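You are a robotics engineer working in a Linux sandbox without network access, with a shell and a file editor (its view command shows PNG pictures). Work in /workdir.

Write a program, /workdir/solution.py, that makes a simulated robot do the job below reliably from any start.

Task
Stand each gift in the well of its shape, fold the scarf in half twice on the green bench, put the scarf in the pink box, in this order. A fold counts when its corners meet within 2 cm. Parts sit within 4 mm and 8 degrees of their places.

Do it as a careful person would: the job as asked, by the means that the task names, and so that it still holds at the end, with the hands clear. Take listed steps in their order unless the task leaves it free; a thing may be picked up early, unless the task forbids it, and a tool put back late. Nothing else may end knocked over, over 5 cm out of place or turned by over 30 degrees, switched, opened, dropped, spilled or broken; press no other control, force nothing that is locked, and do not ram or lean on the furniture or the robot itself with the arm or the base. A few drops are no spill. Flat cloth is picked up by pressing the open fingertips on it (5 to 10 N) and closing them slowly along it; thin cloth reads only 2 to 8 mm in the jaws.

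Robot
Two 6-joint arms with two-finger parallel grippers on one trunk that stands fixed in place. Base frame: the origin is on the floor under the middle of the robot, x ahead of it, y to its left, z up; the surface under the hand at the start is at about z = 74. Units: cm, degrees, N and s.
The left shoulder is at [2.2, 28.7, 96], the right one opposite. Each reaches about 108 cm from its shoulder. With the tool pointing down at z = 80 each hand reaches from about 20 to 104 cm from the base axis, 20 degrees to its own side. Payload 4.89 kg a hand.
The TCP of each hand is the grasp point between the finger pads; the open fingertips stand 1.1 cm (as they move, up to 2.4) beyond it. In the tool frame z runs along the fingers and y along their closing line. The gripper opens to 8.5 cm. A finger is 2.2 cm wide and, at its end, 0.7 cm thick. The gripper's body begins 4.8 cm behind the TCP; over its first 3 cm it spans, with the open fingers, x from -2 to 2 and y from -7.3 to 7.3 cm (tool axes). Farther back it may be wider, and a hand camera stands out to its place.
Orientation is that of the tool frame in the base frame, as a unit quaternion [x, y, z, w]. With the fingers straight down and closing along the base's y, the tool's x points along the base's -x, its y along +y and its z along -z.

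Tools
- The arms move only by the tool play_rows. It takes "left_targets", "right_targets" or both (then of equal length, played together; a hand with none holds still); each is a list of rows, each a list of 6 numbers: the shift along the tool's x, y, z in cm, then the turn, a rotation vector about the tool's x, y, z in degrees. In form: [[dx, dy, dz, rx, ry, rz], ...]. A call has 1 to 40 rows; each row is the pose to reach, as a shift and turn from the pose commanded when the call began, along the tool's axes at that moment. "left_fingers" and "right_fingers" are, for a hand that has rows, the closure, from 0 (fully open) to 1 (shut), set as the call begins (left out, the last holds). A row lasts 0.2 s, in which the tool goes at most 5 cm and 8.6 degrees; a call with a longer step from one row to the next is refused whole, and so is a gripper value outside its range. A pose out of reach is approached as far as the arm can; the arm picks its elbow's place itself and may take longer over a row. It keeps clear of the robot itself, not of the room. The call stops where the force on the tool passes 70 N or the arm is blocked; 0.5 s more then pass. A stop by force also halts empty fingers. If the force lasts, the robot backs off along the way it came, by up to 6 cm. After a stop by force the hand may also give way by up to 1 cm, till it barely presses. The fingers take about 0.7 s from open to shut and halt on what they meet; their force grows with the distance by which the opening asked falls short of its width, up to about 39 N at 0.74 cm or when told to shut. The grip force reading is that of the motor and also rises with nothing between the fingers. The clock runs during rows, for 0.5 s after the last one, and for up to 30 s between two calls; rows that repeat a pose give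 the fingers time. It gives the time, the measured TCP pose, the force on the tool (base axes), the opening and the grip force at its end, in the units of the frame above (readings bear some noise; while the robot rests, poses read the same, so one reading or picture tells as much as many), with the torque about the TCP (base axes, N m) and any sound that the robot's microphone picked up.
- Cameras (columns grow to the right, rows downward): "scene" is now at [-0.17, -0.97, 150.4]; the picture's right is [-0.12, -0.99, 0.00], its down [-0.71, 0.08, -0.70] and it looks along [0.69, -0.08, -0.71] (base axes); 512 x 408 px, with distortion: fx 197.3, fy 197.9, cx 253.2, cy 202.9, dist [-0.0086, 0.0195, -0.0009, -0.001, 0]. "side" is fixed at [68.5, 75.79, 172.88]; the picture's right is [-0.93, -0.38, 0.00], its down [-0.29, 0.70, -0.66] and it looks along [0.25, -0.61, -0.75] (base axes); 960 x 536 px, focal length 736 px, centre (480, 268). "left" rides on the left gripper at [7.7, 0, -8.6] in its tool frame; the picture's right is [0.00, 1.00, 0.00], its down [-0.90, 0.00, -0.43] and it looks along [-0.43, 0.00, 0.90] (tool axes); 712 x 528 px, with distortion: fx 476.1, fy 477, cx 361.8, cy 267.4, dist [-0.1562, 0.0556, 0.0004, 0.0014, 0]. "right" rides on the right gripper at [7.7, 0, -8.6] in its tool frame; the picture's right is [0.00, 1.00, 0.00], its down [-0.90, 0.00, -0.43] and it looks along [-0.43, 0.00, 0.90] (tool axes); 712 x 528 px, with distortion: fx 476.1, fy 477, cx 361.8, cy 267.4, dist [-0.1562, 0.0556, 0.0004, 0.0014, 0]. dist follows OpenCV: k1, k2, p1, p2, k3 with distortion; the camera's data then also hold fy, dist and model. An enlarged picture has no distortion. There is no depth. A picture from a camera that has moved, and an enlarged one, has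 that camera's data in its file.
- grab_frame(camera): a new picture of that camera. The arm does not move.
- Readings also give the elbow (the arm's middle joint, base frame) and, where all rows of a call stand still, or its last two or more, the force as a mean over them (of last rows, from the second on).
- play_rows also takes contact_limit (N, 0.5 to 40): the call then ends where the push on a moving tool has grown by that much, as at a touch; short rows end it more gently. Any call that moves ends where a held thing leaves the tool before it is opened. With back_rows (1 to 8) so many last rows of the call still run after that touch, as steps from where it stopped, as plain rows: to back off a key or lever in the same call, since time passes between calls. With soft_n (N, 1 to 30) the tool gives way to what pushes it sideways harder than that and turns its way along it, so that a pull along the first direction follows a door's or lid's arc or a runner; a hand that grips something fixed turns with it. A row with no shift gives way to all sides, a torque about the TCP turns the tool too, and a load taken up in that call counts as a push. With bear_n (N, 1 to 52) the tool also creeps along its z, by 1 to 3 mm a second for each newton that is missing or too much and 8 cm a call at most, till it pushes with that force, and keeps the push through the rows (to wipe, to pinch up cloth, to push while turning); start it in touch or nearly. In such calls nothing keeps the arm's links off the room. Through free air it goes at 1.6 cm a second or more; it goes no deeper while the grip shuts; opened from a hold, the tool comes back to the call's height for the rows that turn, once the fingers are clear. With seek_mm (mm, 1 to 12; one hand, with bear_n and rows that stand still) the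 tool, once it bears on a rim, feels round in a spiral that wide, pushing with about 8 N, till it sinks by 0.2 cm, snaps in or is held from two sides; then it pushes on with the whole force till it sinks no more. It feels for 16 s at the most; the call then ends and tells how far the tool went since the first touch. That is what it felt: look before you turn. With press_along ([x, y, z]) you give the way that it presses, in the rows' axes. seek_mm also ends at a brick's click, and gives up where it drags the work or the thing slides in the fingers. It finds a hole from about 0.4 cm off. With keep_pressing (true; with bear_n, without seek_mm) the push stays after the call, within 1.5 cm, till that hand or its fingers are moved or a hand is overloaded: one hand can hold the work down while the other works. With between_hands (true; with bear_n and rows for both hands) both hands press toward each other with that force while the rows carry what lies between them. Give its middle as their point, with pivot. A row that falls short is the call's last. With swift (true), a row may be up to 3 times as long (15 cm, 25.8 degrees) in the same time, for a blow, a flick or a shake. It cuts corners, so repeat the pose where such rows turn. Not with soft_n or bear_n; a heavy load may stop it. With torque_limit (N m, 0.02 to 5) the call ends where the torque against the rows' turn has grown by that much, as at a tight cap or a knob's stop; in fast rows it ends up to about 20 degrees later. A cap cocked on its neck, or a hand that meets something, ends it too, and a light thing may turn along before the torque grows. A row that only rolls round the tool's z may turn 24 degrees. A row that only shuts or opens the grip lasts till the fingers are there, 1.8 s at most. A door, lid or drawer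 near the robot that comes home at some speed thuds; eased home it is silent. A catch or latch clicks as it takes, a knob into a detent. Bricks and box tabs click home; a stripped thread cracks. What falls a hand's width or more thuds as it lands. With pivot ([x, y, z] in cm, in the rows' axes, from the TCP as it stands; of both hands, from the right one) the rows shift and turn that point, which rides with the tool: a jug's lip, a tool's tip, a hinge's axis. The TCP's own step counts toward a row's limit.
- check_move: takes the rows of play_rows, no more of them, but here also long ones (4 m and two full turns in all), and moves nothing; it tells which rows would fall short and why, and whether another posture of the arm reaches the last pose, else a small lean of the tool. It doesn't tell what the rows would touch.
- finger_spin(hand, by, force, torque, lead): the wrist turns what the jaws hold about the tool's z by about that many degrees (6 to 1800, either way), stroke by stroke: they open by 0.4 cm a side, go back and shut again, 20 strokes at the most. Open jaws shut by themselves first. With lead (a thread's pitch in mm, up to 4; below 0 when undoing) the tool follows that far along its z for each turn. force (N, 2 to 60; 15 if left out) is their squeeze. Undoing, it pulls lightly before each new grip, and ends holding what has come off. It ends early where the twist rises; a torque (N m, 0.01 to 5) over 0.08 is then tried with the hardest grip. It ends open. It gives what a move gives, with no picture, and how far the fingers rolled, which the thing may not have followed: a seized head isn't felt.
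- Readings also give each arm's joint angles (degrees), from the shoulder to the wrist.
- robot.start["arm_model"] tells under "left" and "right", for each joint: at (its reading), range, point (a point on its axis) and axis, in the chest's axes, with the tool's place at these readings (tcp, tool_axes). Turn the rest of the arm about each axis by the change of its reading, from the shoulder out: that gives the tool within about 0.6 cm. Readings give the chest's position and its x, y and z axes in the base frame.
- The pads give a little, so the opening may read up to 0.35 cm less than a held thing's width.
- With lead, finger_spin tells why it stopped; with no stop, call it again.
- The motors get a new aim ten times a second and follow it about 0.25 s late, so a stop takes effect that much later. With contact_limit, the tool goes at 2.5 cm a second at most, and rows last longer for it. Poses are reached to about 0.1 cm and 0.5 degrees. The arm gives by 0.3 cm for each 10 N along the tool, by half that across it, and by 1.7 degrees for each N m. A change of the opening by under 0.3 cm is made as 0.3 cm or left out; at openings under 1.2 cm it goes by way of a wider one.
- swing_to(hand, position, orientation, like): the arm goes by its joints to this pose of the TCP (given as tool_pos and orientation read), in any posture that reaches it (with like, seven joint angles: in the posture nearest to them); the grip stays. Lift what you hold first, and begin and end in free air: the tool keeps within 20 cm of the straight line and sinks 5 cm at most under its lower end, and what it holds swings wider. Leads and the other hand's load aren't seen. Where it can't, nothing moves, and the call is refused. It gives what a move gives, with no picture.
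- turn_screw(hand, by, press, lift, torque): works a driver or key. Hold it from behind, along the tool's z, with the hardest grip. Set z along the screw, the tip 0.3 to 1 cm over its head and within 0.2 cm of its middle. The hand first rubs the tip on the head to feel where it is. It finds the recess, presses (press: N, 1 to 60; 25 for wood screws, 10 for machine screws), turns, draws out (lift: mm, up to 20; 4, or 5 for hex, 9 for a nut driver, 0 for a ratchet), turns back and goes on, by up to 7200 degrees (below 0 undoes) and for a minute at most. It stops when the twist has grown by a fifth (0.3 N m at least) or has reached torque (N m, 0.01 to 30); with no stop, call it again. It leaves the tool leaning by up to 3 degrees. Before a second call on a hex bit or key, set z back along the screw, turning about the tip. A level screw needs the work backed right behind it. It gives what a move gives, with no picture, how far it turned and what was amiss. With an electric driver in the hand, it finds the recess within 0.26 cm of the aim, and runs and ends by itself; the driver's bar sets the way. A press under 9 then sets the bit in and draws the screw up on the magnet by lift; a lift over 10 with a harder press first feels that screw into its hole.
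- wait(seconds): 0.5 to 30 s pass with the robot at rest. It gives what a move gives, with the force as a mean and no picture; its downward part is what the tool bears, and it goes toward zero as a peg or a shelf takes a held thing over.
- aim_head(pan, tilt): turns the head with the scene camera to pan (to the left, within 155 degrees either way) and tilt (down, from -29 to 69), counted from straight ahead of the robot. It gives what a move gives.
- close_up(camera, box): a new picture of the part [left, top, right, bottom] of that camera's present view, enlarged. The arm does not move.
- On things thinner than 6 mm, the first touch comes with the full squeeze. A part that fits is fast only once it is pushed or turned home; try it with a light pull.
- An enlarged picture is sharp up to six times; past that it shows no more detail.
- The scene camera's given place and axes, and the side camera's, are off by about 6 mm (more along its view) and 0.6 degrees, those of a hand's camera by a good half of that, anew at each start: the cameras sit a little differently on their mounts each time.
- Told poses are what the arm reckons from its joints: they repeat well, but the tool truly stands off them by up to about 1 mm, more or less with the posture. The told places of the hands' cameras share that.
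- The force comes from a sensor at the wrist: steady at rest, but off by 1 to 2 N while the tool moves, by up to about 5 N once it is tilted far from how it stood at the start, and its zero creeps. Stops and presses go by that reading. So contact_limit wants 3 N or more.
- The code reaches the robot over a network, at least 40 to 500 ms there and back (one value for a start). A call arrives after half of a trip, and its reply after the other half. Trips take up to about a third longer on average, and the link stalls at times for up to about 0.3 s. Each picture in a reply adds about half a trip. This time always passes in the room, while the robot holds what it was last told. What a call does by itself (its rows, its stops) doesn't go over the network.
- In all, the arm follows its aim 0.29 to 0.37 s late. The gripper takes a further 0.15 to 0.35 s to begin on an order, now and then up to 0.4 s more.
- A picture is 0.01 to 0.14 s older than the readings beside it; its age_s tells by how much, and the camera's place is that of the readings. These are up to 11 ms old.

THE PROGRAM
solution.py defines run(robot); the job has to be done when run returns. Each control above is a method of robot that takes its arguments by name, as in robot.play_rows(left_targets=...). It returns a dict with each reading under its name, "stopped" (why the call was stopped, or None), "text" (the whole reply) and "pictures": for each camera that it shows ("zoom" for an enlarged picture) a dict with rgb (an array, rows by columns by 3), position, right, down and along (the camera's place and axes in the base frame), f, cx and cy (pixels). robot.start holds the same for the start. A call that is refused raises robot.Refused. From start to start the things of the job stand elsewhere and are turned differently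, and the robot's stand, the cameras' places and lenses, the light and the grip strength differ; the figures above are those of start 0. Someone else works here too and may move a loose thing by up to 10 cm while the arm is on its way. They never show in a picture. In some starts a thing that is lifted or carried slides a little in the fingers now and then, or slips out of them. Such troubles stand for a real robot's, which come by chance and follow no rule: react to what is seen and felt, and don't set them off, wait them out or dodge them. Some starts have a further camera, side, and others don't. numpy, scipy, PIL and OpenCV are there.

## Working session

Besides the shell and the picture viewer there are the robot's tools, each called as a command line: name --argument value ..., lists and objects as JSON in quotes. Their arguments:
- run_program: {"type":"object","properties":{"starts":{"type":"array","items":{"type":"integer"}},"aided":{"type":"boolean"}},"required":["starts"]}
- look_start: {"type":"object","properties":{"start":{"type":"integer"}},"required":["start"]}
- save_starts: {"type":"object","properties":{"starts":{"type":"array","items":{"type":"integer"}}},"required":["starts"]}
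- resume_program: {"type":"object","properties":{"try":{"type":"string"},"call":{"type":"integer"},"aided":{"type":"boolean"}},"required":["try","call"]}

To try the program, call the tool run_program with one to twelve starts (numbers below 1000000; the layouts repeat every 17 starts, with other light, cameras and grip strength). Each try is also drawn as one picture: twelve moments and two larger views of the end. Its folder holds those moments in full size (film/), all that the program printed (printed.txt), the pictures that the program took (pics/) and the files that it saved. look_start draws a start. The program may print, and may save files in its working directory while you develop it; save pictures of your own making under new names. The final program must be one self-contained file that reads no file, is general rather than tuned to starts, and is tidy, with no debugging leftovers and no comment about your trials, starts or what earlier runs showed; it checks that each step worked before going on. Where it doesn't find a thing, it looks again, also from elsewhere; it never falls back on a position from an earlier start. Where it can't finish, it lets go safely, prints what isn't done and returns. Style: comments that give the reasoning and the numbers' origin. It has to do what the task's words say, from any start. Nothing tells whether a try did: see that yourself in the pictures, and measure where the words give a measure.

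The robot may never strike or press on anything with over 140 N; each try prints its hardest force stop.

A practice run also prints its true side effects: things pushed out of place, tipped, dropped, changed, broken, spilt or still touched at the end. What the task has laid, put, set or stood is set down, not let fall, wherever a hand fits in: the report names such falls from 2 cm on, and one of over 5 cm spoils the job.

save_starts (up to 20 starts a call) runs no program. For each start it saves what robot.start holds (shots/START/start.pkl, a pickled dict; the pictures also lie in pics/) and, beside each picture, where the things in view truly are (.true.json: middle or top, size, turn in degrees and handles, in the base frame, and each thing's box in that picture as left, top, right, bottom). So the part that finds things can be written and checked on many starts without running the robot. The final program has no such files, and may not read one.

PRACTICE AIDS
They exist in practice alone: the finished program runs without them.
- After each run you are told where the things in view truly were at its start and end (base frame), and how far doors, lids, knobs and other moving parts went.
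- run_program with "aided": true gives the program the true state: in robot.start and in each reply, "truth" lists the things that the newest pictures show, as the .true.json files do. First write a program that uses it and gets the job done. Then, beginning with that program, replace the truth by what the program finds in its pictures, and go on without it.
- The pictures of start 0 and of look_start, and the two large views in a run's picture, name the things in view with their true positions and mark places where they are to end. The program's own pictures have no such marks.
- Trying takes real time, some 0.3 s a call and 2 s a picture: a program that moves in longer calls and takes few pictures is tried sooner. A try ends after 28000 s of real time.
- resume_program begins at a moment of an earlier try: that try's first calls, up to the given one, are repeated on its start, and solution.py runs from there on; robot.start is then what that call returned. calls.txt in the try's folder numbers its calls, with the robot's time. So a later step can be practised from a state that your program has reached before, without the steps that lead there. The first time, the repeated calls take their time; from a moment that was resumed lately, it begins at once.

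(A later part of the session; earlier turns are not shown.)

```bash
cd /workdir && cat src/e_place.py src/g_run.py dev/hook.py dev/g3.py dev/g11.py dev/show.sh dev/v1.py
```

```text
# ---------------------------------------------------------------- step 1: the gifts go into their wells

HAND = "right"
LEVEL_WAYS = np.array([[1.0, 0, 0], [0, 1.0, 0]])
SURE = 0.42         # edge support; from near, a gift gets 0.5 or more and any other gift's shape under 0.4
LOOKOUTS = [(x, y, 0) for x, y in ((-13, 8), (-8, -30), (-17, -12), (6, -34), (-10, 34), (-10, -55), (18, -20), (14, 30))]
LEANS = (-60, 30)   # beyond these the wrist or the camera would meet the bench


class GiftPlacer:
    def __init__(self, station):
        self.station, self.arms = station, station.arms
        self.loose = {}             # gift: where it stands on the bench
        self.fallen = {}            # gift: how it lies
        self.colours = {}           # gift: how it looks in this light
        self.seated = []

    def well(self, gift):
        return self.station.box * Pose([*WELLS[gift.name][0], WELL_FLOOR])

    def stands(self):
        return {**self.loose, **self.fallen, **{gift: self.well(gift) for gift in self.seated}}

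    def obstacles(self, but):
        """Points on the box's rim and on the other gifts."""
        box = self.station.box
        points = [box.apply(along_outline(rectangle(*np.subtract(BOX_SIZE, wall)), BOX_RIM, 0.5)[0]) for wall in (0, 0.5)]
        return np.vstack(points + [pose.apply(gift.hull) for gift, pose in self.stands().items() if gift is not but])

    # ---- finding

    def sightings(self, view, around):
        """Tries each gift that is still out at each odd spot of the bench in this picture: (score, gift, pose, view)."""
        bench_tint, box = self.station.bench_tint(view), self.station.box

        def by_box(point):
            return (np.abs(box.inv().apply(point)[:2]) < np.array(BOX_SIZE) / 2 + 0.9).all()

        for spot in itertools.filterfalse(by_box, odd_spots(view, plan_grid(around + 2 * UP, (22, 32), 0.25))):
            for gift in GIFTS:
                if gift not in self.seated and gift not in self.fallen:
                    pose, support = fit_gift(view, gift, Pose(spot).at_height(box.p[2]), 1.5 * LEVEL_WAYS, UP, gift.period / 2)
                    score = support - 0.5 * max(0, tint_error(view, gift, pose, bench_tint) - 0.1)
                    if score > SURE and not by_box(pose.p):
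                        yield score, gift, pose, view

    def search(self):
        """Looks over the bench, from one place after another, till every gift is accounted for."""
        known, found = dict(self.loose), []
        for place in self.station.box.apply(LOOKOUTS):
            if len(self.stands()) == len(GIFTS):
                return
            with contextlib.suppress(Trouble):          # a place out of reach is left out
                found += self.sightings(self.station.look_at(place + [4, 0, 0], 36, 20), place)
            self.loose = dict(known)
            for _, gift, pose, view in sorted(found, key=lambda sighting: -sighting[0]):
                if gift not in self.loose and all(np.linalg.norm(pose.p - other.p) > 2.5 for other in self.stands().values()):
                    self.loose[gift], self.colours[gift] = pose, colours_of(view, gift, pose)
                    if len(known) + len(self.seated): note("  found", gift.name, pose.p, round(_, 2), err(gift, pose))

    def locate(self, gift, near):
        """Finds a gift that has fallen or been moved, however it lies: first near this point, then round about."""
        others = np.array([pose.p for pose in self.stands().values()]).reshape(-1, 3)
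        for shift in ((0, 0), (-14, 0), (0, -18), (0, 18), (12, 0)):
            point = np.array([*(near[:2] + shift), self.station.level + 2.5])
            with contextlib.suppress(Trouble):
                for _ in range(2):      # once more if it is at the edge of the pictures
                    views, looked_at = self.station.look_round(point), point
                    grid = np.vstack([plan_grid(np.array([*point[:2], self.station.level + z]), (13, 15), 0.4).reshape(-1, 3)
                                      for z in np.arange(1.0, 4.5, 0.4)])
                    grid = grid[cdist(grid[:, :2], others[:, :2]).min(1, initial=np.inf) > 2.0]
                    point, score = best_blob(views, self.colours[gift], grid)
                    if np.linalg.norm(point - looked_at) < 6:
                        break
                pose, support = fit_stray(views, gift, point)
                note("  stray", gift.name, round(float(score), 2), round(support, 2), pose.p, round(pose.tilt), err(gift, pose))
                if min(score, support) > 0.38 and score + support > 0.86:       # the gift itself gets 0.93 or more in all
                    return pose
        raise Trouble(f"the {gift.name} is lost")

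    # ---- planning

    def grip_poses(self, gift, stand, width, ways, lean, spare, obstacles):
        """The hand's poses round a gift that stands there, roomiest first: (room, pose)."""
        tips = stand.p + (gift.grip_height + 1.1 * np.sin(np.radians(lean))) * UP       # a finger is 2.2 cm wide
        poses = [tips_at(tips, fingers_down(wrap(stand.yaw + way - 90, 180), lean), width) for way in ways]
        rated = [(min(hand_clearance(pose, width + spare, obstacles), 0.8), pose) for pose in poses]
        return sorted(rated, key=lambda entry: abs(wrap(entry[1].yaw - 180)) / 1000 - entry[0])

    def grips(self, gift):
        """The ways to take a gift to its well, best first: (merit, width, pose at the bench, pose at the well)."""
        obstacles, options = self.obstacles(gift), []
        for rank, (width, ways) in enumerate(gift.grips):
            for lean in (0, 16):        # leaning, the hand reaches 4 cm farther
                room, pick = self.grip_poses(gift, self.loose[gift], width, ways, lean, 1.4, obstacles)[0]
                for room_there, put in self.grip_poses(gift, self.well(gift), width, ways, lean, 0.8, obstacles)[:3]:
                    options.append((min(room, room_there + 0.3, 0.6) - 0.35 * rank - 0.005 * lean, width, pick, put))
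        return sorted(options, key=lambda option: -option[0])

    def best_grip(self, gift):
        for _, width, pick, put in self.grips(gift):
            if self.arms.reaches(HAND, [put + [2, 0, 6]]) and self.arms.reaches(HAND, [pick + [1, 0, 6]]):
                return width, pick, put
        raise Trouble(f"the {gift.name} or its well is out of reach")

    def route(self, gift, start, goal):
        """The foot's way from start to goal: as low as things allow, so that a gift that slips has not far to fall."""
        box, level = self.station.box, self.station.level
        lid = box.apply(plan_grid(BOX_RIM * UP, np.array(BOX_SIZE) / 2 - 1, 2.0).reshape(-1, 3))
        obstacles = np.vstack([self.obstacles(gift), lid])
        shares = np.linspace(0, 1, max(3, int(np.linalg.norm(goal - start) / 1.2)))[:, None]
        routes = []
        for bulge in (0, 3, -3, 6, -6, 10, -10):
            way = start + shares * (goal - start) + bulge * np.sin(np.pi * shares) * unit(np.cross(goal - start, UP))
            # The gift and the fingers round it take up 3.8 cm to each side; 1.3 cm leaves room for a slide in the jaws.
            over = obstacles[:, 2] + 1.3 - np.maximum(cdist(way[:, :2], obstacles[:, :2]) - 3.8, 0)
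            way[:, 2] = np.maximum(over.max(1), level + 1.5)
            if way[:, 0].min() > min(start[0], goal[0]) - 0.5:          # never out toward the bench's edge
                routes.append((way[:, 2].mean() + way[:, 2].max() + 0.05 * abs(bulge), way))
        return min(routes, key=lambda route: route[0])[1]

    # ---- handling

    def approach(self, gift):
        """Hovers over the gift and makes sure of its place. Returns the grip."""
        for _ in range(3):
            width, pick, put = self.best_grip(gift)
            self.station.travel(HAND, pick.at_height(self.station.level + 10), width + 1.4)
            view, was = self.station.look(), self.loose.pop(gift)
            pose, support = fit_gift(view, gift, was, 1.5 * LEVEL_WAYS, UP, gift.period / 2)
            note("  hover", gift.name, round(support, 2), pose.p - was.p, err(gift, pose))
            if support < SURE:
                raise Trouble(f"the {gift.name} is not where it was seen")
            self.loose[gift], self.colours[gift] = pose, colours_of(view, gift, pose)
            if np.linalg.norm(pose.p - was.p) < 0.8:
                break
        return self.best_grip(gift)

    def pick_up(self, gift, width, pick):
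        """Grips the gift. Returns its pose in the hand, as the camera sees it."""
        self.arms.go({HAND: [pick.at_height(self.arms.pose(HAND).p[2])] * 2}, opening=width + 1.4)
        stand = self.loose.pop(gift)
        if self.arms.move({HAND: [pick]}, step=1, contact_limit=6):
            raise Trouble(f"the fingers met something on their way round the {gift.name}")
        self.arms.settle(HAND, pick)
        self.arms.set_jaws([HAND], width - 1.2)         # 0.74 cm short of its width gives the full grip
        view = self.station.look()
        hand = self.station.hand_in(view)
        # The jaws centre and square it better than the camera could tell; only its place along them is left to see.
        held = pick.inv() * stand
        pose, support = fit_gift(view, gift, (hand * held).at_height(stand.p[2]), [0.8 * heading(hand.yaw)], UP, 0)
        held = hand.inv() * pose
        note("  grip", self.arms.opening(HAND), round(support, 2), held.p, err(gift, pose))
        if not -0.4 < self.arms.opening(HAND) - width < 0.25:
            raise Trouble(f"the jaws do not read the width of the {gift.name}")
        return held

    def carry(self, gift, held, put):
        """Takes the gift to over the place where it stands when the hand is at `put`."""
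        here = self.arms.pose(HAND)
        way = self.route(gift, (here * held).p, (put * held).p)
        twist = (put.r * here.r.inv()).as_rotvec()
        poses = []
        for point, share in zip(way, np.linspace(0, 1, len(way))):
            rotation = Rotation.from_rotvec(twist * share) * here.r
            poses.append(Pose(point - rotation.apply(held.p), rotation))
        self.arms.go({HAND: poses[:1] * 3 + poses + poses[-1:] * 2}, step=2)

    def slid(self, gift, held):
        """The gift's pose in the hand now; one that slides does so downward, as its weight pulls it."""
        view = self.station.look()
        hand = self.station.hand_in(view)
        pose, support = fit_gift(view, gift, hand * held + -0.6 * UP, [0.9 * UP], UP, 0)
        drop = (hand * held).p[2] - pose.p[2]
        note("  slid", round(drop, 2), round(support, 2), err(gift, pose))
        return hand.inv() * pose if drop > 0.2 else held

    def lower_into(self, put):
        """Lowers the gift; if it lands on the rim, 1 cm high, tries again a little to each side. Tells if it went in."""
        ahead, aside = heading(put.yaw), heading(put.yaw + 90)
        for x, y in ((0, 0), (0.13, 0), (-0.13, 0), (0, 0.12), (0, -0.12), (0.28, 0), (-0.28, 0), (0.45, 0), (-0.45, 0)):
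            aim = put + (x * ahead + y * aside)
            above = aim + 1.5 * UP
            self.arms.go({HAND: [self.arms.pose(HAND).at_height(above.p[2]), above, above]}, step=1)
            self.arms.settle(HAND, above)
            stopped = self.arms.move({HAND: [aim + -0.8 * UP]}, step=0.2, contact_limit=4)
            note("  in", x, y, bool(stopped), self.arms.pose(HAND).p - put.p, self.arms.now["right_wrist_force"])
            if "left the tool" in (stopped or ""):
                raise Trouble("a gift slipped out over its well")
            if self.arms.pose(HAND).p[2] < put.p[2] + 0.4:
                return True
        return False

    def let_go(self):
        """Opens the jaws a little and draws them straight up."""
        self.arms.set_jaws([HAND], min(self.arms.opening(HAND) + 0.8, FULL_OPENING))
        here = self.arms.pose(HAND)
        top = here.at_height(max(here.p[2], self.station.level + 10.5))
        self.arms.move({HAND: [here + 1.5 * UP, top, top, top]}, step=2)

    def set_down(self):
        """Lowers whatever the jaws still hold till it rests on something, and lets go."""
        if self.arms.grips_gift(HAND):
            self.arms.move({HAND: [self.arms.pose(HAND).at_height(self.station.level + 1)]}, step=0.4, contact_limit=4)
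        self.let_go()

    def shows_in_well(self, view, gift):
        """A quick check from above. On the rim it would stand 1 cm higher, which the slanting camera sees as a shift of half that."""
        well = self.well(gift)
        pose, support = fit_gift(view, gift.in_well(), well, LEVEL_WAYS, UP, 20 if gift.period else 0)
        note("  sits", gift.name, round(support, 2), pose.p - well.p, round(pose.yaw - well.yaw, 1), err(gift, pose))
        return support > SURE and np.linalg.norm(pose.p - well.p) < 0.32

    def sits_in_well(self, views, gift):
        """The check from several sides: a perched gift fits 0.3 cm higher or more, the rim of an empty well 0.5 cm lower."""
        shifts = cube(0.6, 9)
        support = np.mean([edge_support(view, *gift.in_well().edges(self.well(gift), view), shifts, 0.1) for view in views], 0)
        note("  final", gift.name, round(support.max(), 2), shifts[support.argmax()])
        return support.max() > SURE and np.linalg.norm(shifts[support.argmax()] + 0.08 * UP) < 0.33

    def place(self, gift):
        width, pick, put = self.approach(gift)
        note(gift.name, "t", self.arms.now["clock"], width, round(wrap(pick.yaw - 180)), round(wrap(put.yaw - 180)))
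        held = self.pick_up(gift, width, pick)
        well, yaw = self.well(gift), (put * held).yaw
        well = Pose(well.p, turn("z", yaw - (wrap(yaw - well.yaw, gift.period) if gift.period else 0)))
        self.carry(gift, held, well * held.inv())
        held = self.slid(gift, held)
        if not self.lower_into(well * held.inv()):
            self.carry(gift, held, self.arms.pose(HAND) + (self.free_spots(gift)[0] - (self.arms.pose(HAND) * held).p))
            raise Trouble(f"the {gift.name} did not go into its well")
        self.let_go()
        if not self.shows_in_well(self.station.look(), gift):
            raise Trouble(f"the {gift.name} does not sit in its well")
        self.seated.append(gift)

    # ---- when a gift has fallen

    def free_spots(self, gift):
        """Places on the bench 8 cm from the box, before it and at the wells' end; the roomiest first."""
        box = self.station.box
        spots = along_outline(rectangle(*np.add(BOX_SIZE, 16)), 0, 3)[0]
        spots = box.apply(spots[(spots[:, 0] < 0) & (spots[:, 1] < 8)])
        room = cdist(spots[:, :2], self.obstacles(gift)[:, :2]).min(1)
        return spots[np.argsort(np.linalg.norm(spots - box.apply([-20, -26, 0]), axis=1) / 30 - np.minimum(room, 8))]

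    def regrips(self, gift, pose):
        """The ways to take a gift that lies so and to turn it toward upright, by leaning the hand one way, then the other.

        Each is (merit, width, the hand's pose, its lean for setting the gift down).
        """
        axis, middle, obstacles = pose.r.apply(UP), pose.apply(gift.middle), self.obstacles(gift)
        for yaw, lean in itertools.product(range(-90, 91, 15), range(LEANS[0], LEANS[1] + 1, 15)):
            closing, rotation = heading(yaw + 90), fingers_down(yaw, lean)
            width, askew = np.ptp(pose.apply(gift.hull) @ closing), abs(axis @ closing)
            tips = rotation.apply([[x, y * (width / 2 + 1.1), 0] for x in (-1.1, 1.1) for y in (-1, 1)])
            depths = [middle + depth * rotation.apply(UP) for depth in (0.9, 0.6, 0.3, 0.0, -0.3)]
            depths = [point for point in depths if ((point + tips)[:, 2] > self.station.ground(point + tips) + 0.2).all()]
            if 0.35 < askew < 0.94 or not depths:       # the jaws square it only from within 20 degrees
                continue
            pick = tips_at(depths[0], rotation, width)
            merit = (4 * min(hand_clearance(pick, width + 1.4, obstacles), 0.4) - abs(lean) / 300
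                     - min(abs(width - size) for size, _ in gift.grips) * (askew < 0.5) - 0.05 * width)
            if askew > 0.5:             # held by its ends it can only be taken to where there is more room
                yield merit - 1.3, width, pick, lean
                continue
            tilt = np.degrees(np.arctan2(-axis @ heading(yaw), axis[2]))
            for rest, loss in ((0, 0), (90, 1), (-90, 1)):
                needed = lean + wrap(rest - tilt)
                if abs(needed - np.clip(needed, *LEANS)) < 8:       # it rights itself from so much
                    yield merit - loss - askew - abs(needed) / 300, width, pick, np.clip(needed, *LEANS)

    def plan_turn(self, gift, pose):
        """The best regrip that the arm can reach, with the hand's pose for setting the gift down on a free spot."""
        obstacles, spots, high = self.obstacles(gift), self.free_spots(gift), self.station.level + 12.5
        for _, width, pick, lean in sorted(self.regrips(gift, pose), key=lambda regrip: -regrip[0])[:40]:
            if not self.arms.reaches(HAND, [pick.at_height(high), pick]):
                continue
            held, puts = pick.inv() * pose, []
            for (rank, spot), yaw in itertools.product(enumerate(spots[:8]), range(-90, 91, 45)):
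                turned = Pose(r=fingers_down(yaw, lean)) * held
                under = [*turned.apply(gift.middle)[:2], turned.apply(gift.hull)[:, 2].min()]
                put = Pose(spot - under, fingers_down(yaw, lean))
                if hand_clearance(put, width + 0.8, obstacles) > 0.8:
                    # One that is left lying had best point its top at the robot: so it cannot roll to the bench's edge.
                    puts.append((turned.r.apply(UP)[0] + abs(yaw) / 500 + rank / 20, put))
            for _, put in sorted(puts, key=lambda entry: entry[0])[:10]:
                if self.arms.reaches(HAND, [pick.at_height(high), put.at_height(high), put]):
                    note("  turn", round(width, 1), round(wrap(pick.yaw - 180)), round(180 - pick.tilt), "->", put.p, round(wrap(put.yaw - 180)), round(lean))
                    return width, pick, put, high
        raise Trouble(f"the fallen {gift.name} cannot be reached")

    def turn_up(self, gift, pose):
        """Takes the gift to a free spot of the bench, turning it on the way. Returns that spot."""
        width, pick, put, high = self.plan_turn(gift, pose)
        self.station.travel(HAND, pick.at_height(high), min(width + 1.4, FULL_OPENING))
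        self.arms.go({HAND: [pick + 4 * UP] * 2}, step=2)
        self.arms.move({HAND: [pick] * 2}, step=0.5, contact_limit=5)
        if self.arms.pose(HAND).p[2] > pick.p[2] + 0.8:
            raise Trouble(f"the fingers met something on their way round the {gift.name}")
        self.arms.set_jaws([HAND], 0.6)
        note("  regrip", self.arms.opening(HAND), self.arms.pose(HAND).p - pick.p)
        if not self.arms.grips_gift(HAND):
            raise Trouble(f"the jaws missed the {gift.name}")
        self.arms.go({HAND: [pick.at_height(high)] * 3 + [put.at_height(high)] * 2 + [put + 1.5 * UP] * 2}, step=2.5)
        self.arms.move({HAND: [put + -1.0 * UP]}, step=0.3, contact_limit=4)
        self.let_go()
        return put.p

    def recover(self, gift, near):
        """Finds the gift again and stands it on the bench; one that is upside down takes two turns."""
        for _ in range(6):
            self.fallen.pop(gift, None)
            pose = self.locate(gift, near)
            foot, level = pose.apply(gift.middle) - gift.middle, self.station.level
            on_bench = self.station.ground(pose.apply(gift.hull)).max() == level
            if np.linalg.norm(foot - self.well(gift).p) < 0.7 and self.sits_in_well(self.station.look_round(foot + UP), gift):
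                self.seated.append(gift)
                return
            if pose.tilt < 12 and on_bench and foot[2] < level + 1:
                self.loose[gift] = Pose(foot, turn("z", pose.yaw)).at_height(level)
                return
            self.fallen[gift], near = pose, foot
            if on_bench and self.loose:         # there is more room for turning it once the others are gone
                return
            try:
                near = self.turn_up(gift, pose)
            except Trouble as trouble:
                note("TROUBLE", trouble)
                near = self.arms.pose(HAND).p if self.arms.asked[HAND] < 1 else near
                self.set_down()
        raise Trouble(f"the {gift.name} could not be stood up again")

    # ---- the whole step

    def place_all(self):
        for _ in range(len(GIFTS) + 8):
            self.search()
            if self.loose:
                # The list's order puts the tall ones last; one that is hemmed in waits till its neighbours are gone.
                gift = max(filter(self.loose.get, GIFTS), key=lambda gift: min(self.grips(gift)[0][0], 0.4))
                try:
                    self.place(gift)
                    continue
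                except Trouble as trouble:
                    note("TROUBLE", trouble)
                    near = self.loose.pop(gift, self.arms.pose(HAND)).p
                    self.set_down()
                    self.station.follow_box()
            elif self.fallen:
                gift, pose = self.fallen.popitem()
                near = pose.p
            else:
                return
            try:
                self.recover(gift, near)
            except Trouble as trouble:          # a later round may yet find it, or have room for it
                note("TROUBLE", trouble)

    def run(self):
        self.place_all()
        views = self.station.look_round(self.station.box.apply(INSERT))
        for gift in [gift for gift in self.seated if not self.sits_in_well(views, gift)]:
            self.seated.remove(gift)
            self.fallen[gift] = self.well(gift)
        self.place_all()
        note("END", self.arms.now["clock"])
        if len(self.seated) < len(GIFTS):
            raise Trouble("not in its well: " + ", ".join(gift.name for gift in GIFTS if gift not in self.seated))


# ---------------------------------------------------------------- the job

def run(robot):
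    station = Station(robot)
    to_do = ["standing the gifts in their wells", "the first fold", "the second fold", "putting the scarf in the box"]
    try:
        station.survey()
        GiftPlacer(station).run()
        to_do.pop(0)
        folder = ScarfFolder(station)
        piece = folder.first_fold()
        note("FOLD 1", station.arms.now["clock"], REC.n)
        to_do.pop(0)
        piece = folder.second_fold(piece)
        note("FOLD 2", station.arms.now["clock"], REC.n)
        to_do.pop(0)
        folder.pack(piece)
        note("DONE", station.arms.now["clock"], REC.n)
    except (Trouble, robot.Refused) as trouble:
        note("TROUBLE", trouble, REC.n)
        print(f"Not done: {', '.join(to_do)}. Reason: {trouble}.")
    try:
        station.clear_hands()
    except (Trouble, robot.Refused) as trouble:
        print(f"The hands could not be parked: {trouble}.")


# ======================= development only
import pickle as _pk, builtins as _b
_log=open('log.txt','w')
def note(*a): _b.print(*a,file=_log,flush=True)
np.set_printoptions(precision=2,suppress=True,linewidth=200)
REC=None
def err(gift,pose):
    t=REC.truth.get(gift.name)
    if not t: return ''
    e=pose.apply([0,0,gift.height/2])-t['centre']
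    return 'err %s tilt %s%s'%(e,t.get('tilt'),'' if gift.name in REC.seen else ' (old)')
class Rec:
    def __init__(s,robot):
        global REC; REC=s
        s.r=robot; s.start=robot.start; s.Refused=robot.Refused; s.n=0; s.truth={t['name']:t for t in robot.start.get('truth',[]) if 'top' not in t}; s.seen={}; s.last=robot.start; s.k=0; s.job=None
    def __getattr__(s,name):
        f=getattr(s.r,name)
        def g(**kw):
            rep=f(**kw); s.n+=1
            if 'right_tool_pos' in rep and name!='check_move':
                s.last=rep
                if rep['stopped'] and 'as much as was asked' not in rep['stopped']: note('   STOP call',s.n,rep['clock'],rep['stopped'])
                x=[l for l in rep['text'].split('\n') if 'sound' in l or 'hear' in l or 'thud' in l]
                if x: note('   SOUND',s.n,x)
            if rep.get('pictures'):
                s.seen={t['name']:t for t in rep.get('truth',[]) if 'top' not in t}
                for n,t in s.seen.items():
                    o=s.truth.get(n)
                    if o and 'centre' in t and np.linalg.norm(np.subtract(o['centre'],t['centre']))>.6 and n in WELLS and t.get('foot_top_z',[99])[0]<74.1: note('   MOVED',n,o['centre'],t['centre'],t.get('tilt'),'call',s.n,'pic',s.k)
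                s.truth.update(s.seen)
                p=dict(list(rep['pictures'].values())[0]); p['rgb']=cv2.imencode('.png',p['rgb'][...,::-1])[1]
                import sys; fr=sys._getframe(1); chain=[]
                while fr and len(chain)<6: chain.append(fr.f_code.co_name); fr=fr.f_back
                j=s.job; b=getattr(j,'box',None)
                _pk.dump({'pic':p,'truth':rep.get('truth'),'call':s.n,'tag':' '.join(c for c in chain if c not in('look','look_at','run')),'last':{k:v for k,v in s.last.items() if k not in('pictures','truth','arm_model')},
                          'mount':getattr(j,'mount',None),'bench':getattr(j,'level',None),'box':b and (b.p,b.yaw)},open('p%03d.pkl'%s.k,'wb')); s.k+=1
            return rep
        return g
def peek(F,tag,shoot=True):
    if 'truth' not in REC.start: return
    if shoot: REC.grab_frame(camera='scene')
    t=REC.seen.get('scarf')
    if not t: note('    ',tag,'not seen'); return
    c=F.frame.inv().apply(t['own_corners']); d=cdist(c,c)[np.triu_indices(4,1)]
    note('    ',tag,np.round(c,1).tolist(),'d',np.round(d,1).tolist(),'top',round(t.get('top_z',0)-F.frame.p[2],1))
def restore(robot,run):
    import glob,re
    R=Rec(robot); R.start.setdefault('truth',[]); S=Station.__new__(Station); R.job=S; S.robot=R; S.arms=Arms(R)
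    d=_pk.load(open(sorted(glob.glob(f'/workdir/runs/{run}/p[0-9]*.pkl'))[-1],'rb')); S.mount=d['mount']; S.level=d['bench']; S.box=Pose(d['box'][0],turn('z',d['box'][1]))
    F=ScarfFolder.__new__(ScarfFolder); F.station=S; F.arms=S.arms
    e=[l for l in open(f'/workdir/runs/{run}/log.txt') if l.startswith('edge')][-1]; note(e.strip()); x,y,sl=map(float,e.split()[1:4]); F.frame=Pose([x-CELL/2,y,S.level],turn('z',-np.degrees(np.arctan(sl))))
    return R,S,F
_run=run; _init=Station.__init__
def _i(s,robot): _init(s,robot); robot.job=s
Station.__init__=_i
def run(robot): _run(Rec(robot))
def twist():
    REC.grab_frame(camera='scene'); c=F.frame.inv().apply(REC.seen['scarf']['own_corners'])
    ey=unit(c[3]-c[2]); M=np.array([[ey[1],-ey[0],0],ey]); g=np.r_[M@(c[0]-c[3]),M@(c[1]-c[2])]
    note('   gaps',g,'change',g-twist.g); twist.g=g
twist.g=0
def run(robot):
    global PRESS,F,STILL,STEP
    R,S,F=restore(robot,'046_start1735')
    shares=np.linspace(0,1,13); xs=np.interp(shares,np.linspace(0,1,6),[10.89,16.3,18.4,18.8,18.0,18.31-2.4]); ys=np.interp(shares,[0,.3],[22.27,WORK_Y])
    way=[Pose([x,y,0],turn('z',-0.8*(1-s)-90*s)) for x,y,s in zip(xs,ys,shares)]
    twist()
    for PRESS,STILL,STEP in ((7.5,3,1.5),):
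        grips={"left": pressing(3.3, 11.3, -45), "right": pressing(2.2, -14, 90)}
        note('press',PRESS,STILL,STEP); F.slide(grips,way); way=way[::-1]; twist()
    F.measure(np.array([18,22,0]))
cd /workdir; date; for r in runs/$1_*; do echo == $r; sed '/^edge/,$d' $r/log.txt | grep -E "TROUBLE|STOP|SOUND|END|MOVED|found" | grep -v t-shirt | cut -c1-200; sed -n '/^edge/,$p' $r/log.txt | grep -v "t-shirt\|^edge" | sed 's/np.float64//g; s/array//g' | cut -c1-200; done
exec(open('/workdir/dev/lib.py').read())
run=sys.argv[1]; lo,hi=int(sys.argv[2]),int(sys.argv[3])
ims=[]
for d in each(run):
    if lo<=d['call']<=hi and d['tag'].startswith(sys.argv[4] if len(sys.argv)>4 else 'measure'):
        im=d['pic']['rgb'].copy(); cv2.putText(im,str(d['call'])+' '+d['tag'][:30],(10,25),0,.7,(255,255,0),2); ims.append(im); print(d['call'],d['tag'])
sheet(ims,3 if len(ims)>4 else 2,600)
```

```bash
cd /workdir && ls runs | tail -20; ls runs/058_start1773; tail -20 runs/058_start1773/calls.txt | cut -c1-300; tail -30 runs/058_start1773/printed.txt | cut -c1-400
```

```text
043_start1758
044_start1758
045_start1758
046_start1735
046_start1760
047_start1735
048_start1735
049_start1735
050_start1735
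051_start1735
052_start1735
053_start1735
054_start1735
055_start1758
056_start1758
057_start1735
058_start1771
058_start1773
058_start1780
058_start1783
calls.txt
film
film.png
log.txt
p000.pkl
p001.pkl
p002.pkl
p003.pkl
p004.pkl
p005.pkl
p006.pkl
p007.pkl
p008.pkl
p009.pkl
p010.pkl
p011.pkl
p012.pkl
p013.pkl
p014.pkl
p015.pkl
p016.pkl
p017.pkl
p018.pkl
p019.pkl
p020.pkl
p021.pkl
p022.pkl
p023.pkl
p024.pkl
p025.pkl
p026.pkl
p027.pkl
p028.pkl
p029.pkl
p030.pkl
p031.pkl
p032.pkl
p033.pkl
p034.pkl
p035.pkl
p036.pkl
p037.pkl
p038.pkl
p039.pkl
p040.pkl
p041.pkl
p042.pkl
p043.pkl
p044.pkl
p045.pkl
p046.pkl
p047.pkl
p048.pkl
p049.pkl
p050.pkl
p051.pkl
p052.pkl
p053.pkl
p054.pkl
p055.pkl
p056.pkl
p057.pkl
p058.pkl
p059.pkl
p060.pkl
p061.pkl
pics
printed.txt
solution.py
314 558.9 s play_rows
315 559.4 s grab_frame
316 562.6 s play_rows
317 564.9 s play_rows
318 569.0 s play_rows
319 569.4 s check_move
320 573.2 s play_rows
321 573.6 s grab_frame
322 578.0 s play_rows
323 582.2 s play_rows
324 584.1 s play_rows
325 585.8 s play_rows
326 587.6 s play_rows
327 589.8 s play_rows
328 595.5 s play_rows
329 597.1 s play_rows
330 599.3 s play_rows
331 605.1 s play_rows
332 606.8 s play_rows
333 611.7 s play_rows
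Not done: putting the scarf in the box. Reason: row 1 steps farther than a row can; nothing moved.
```

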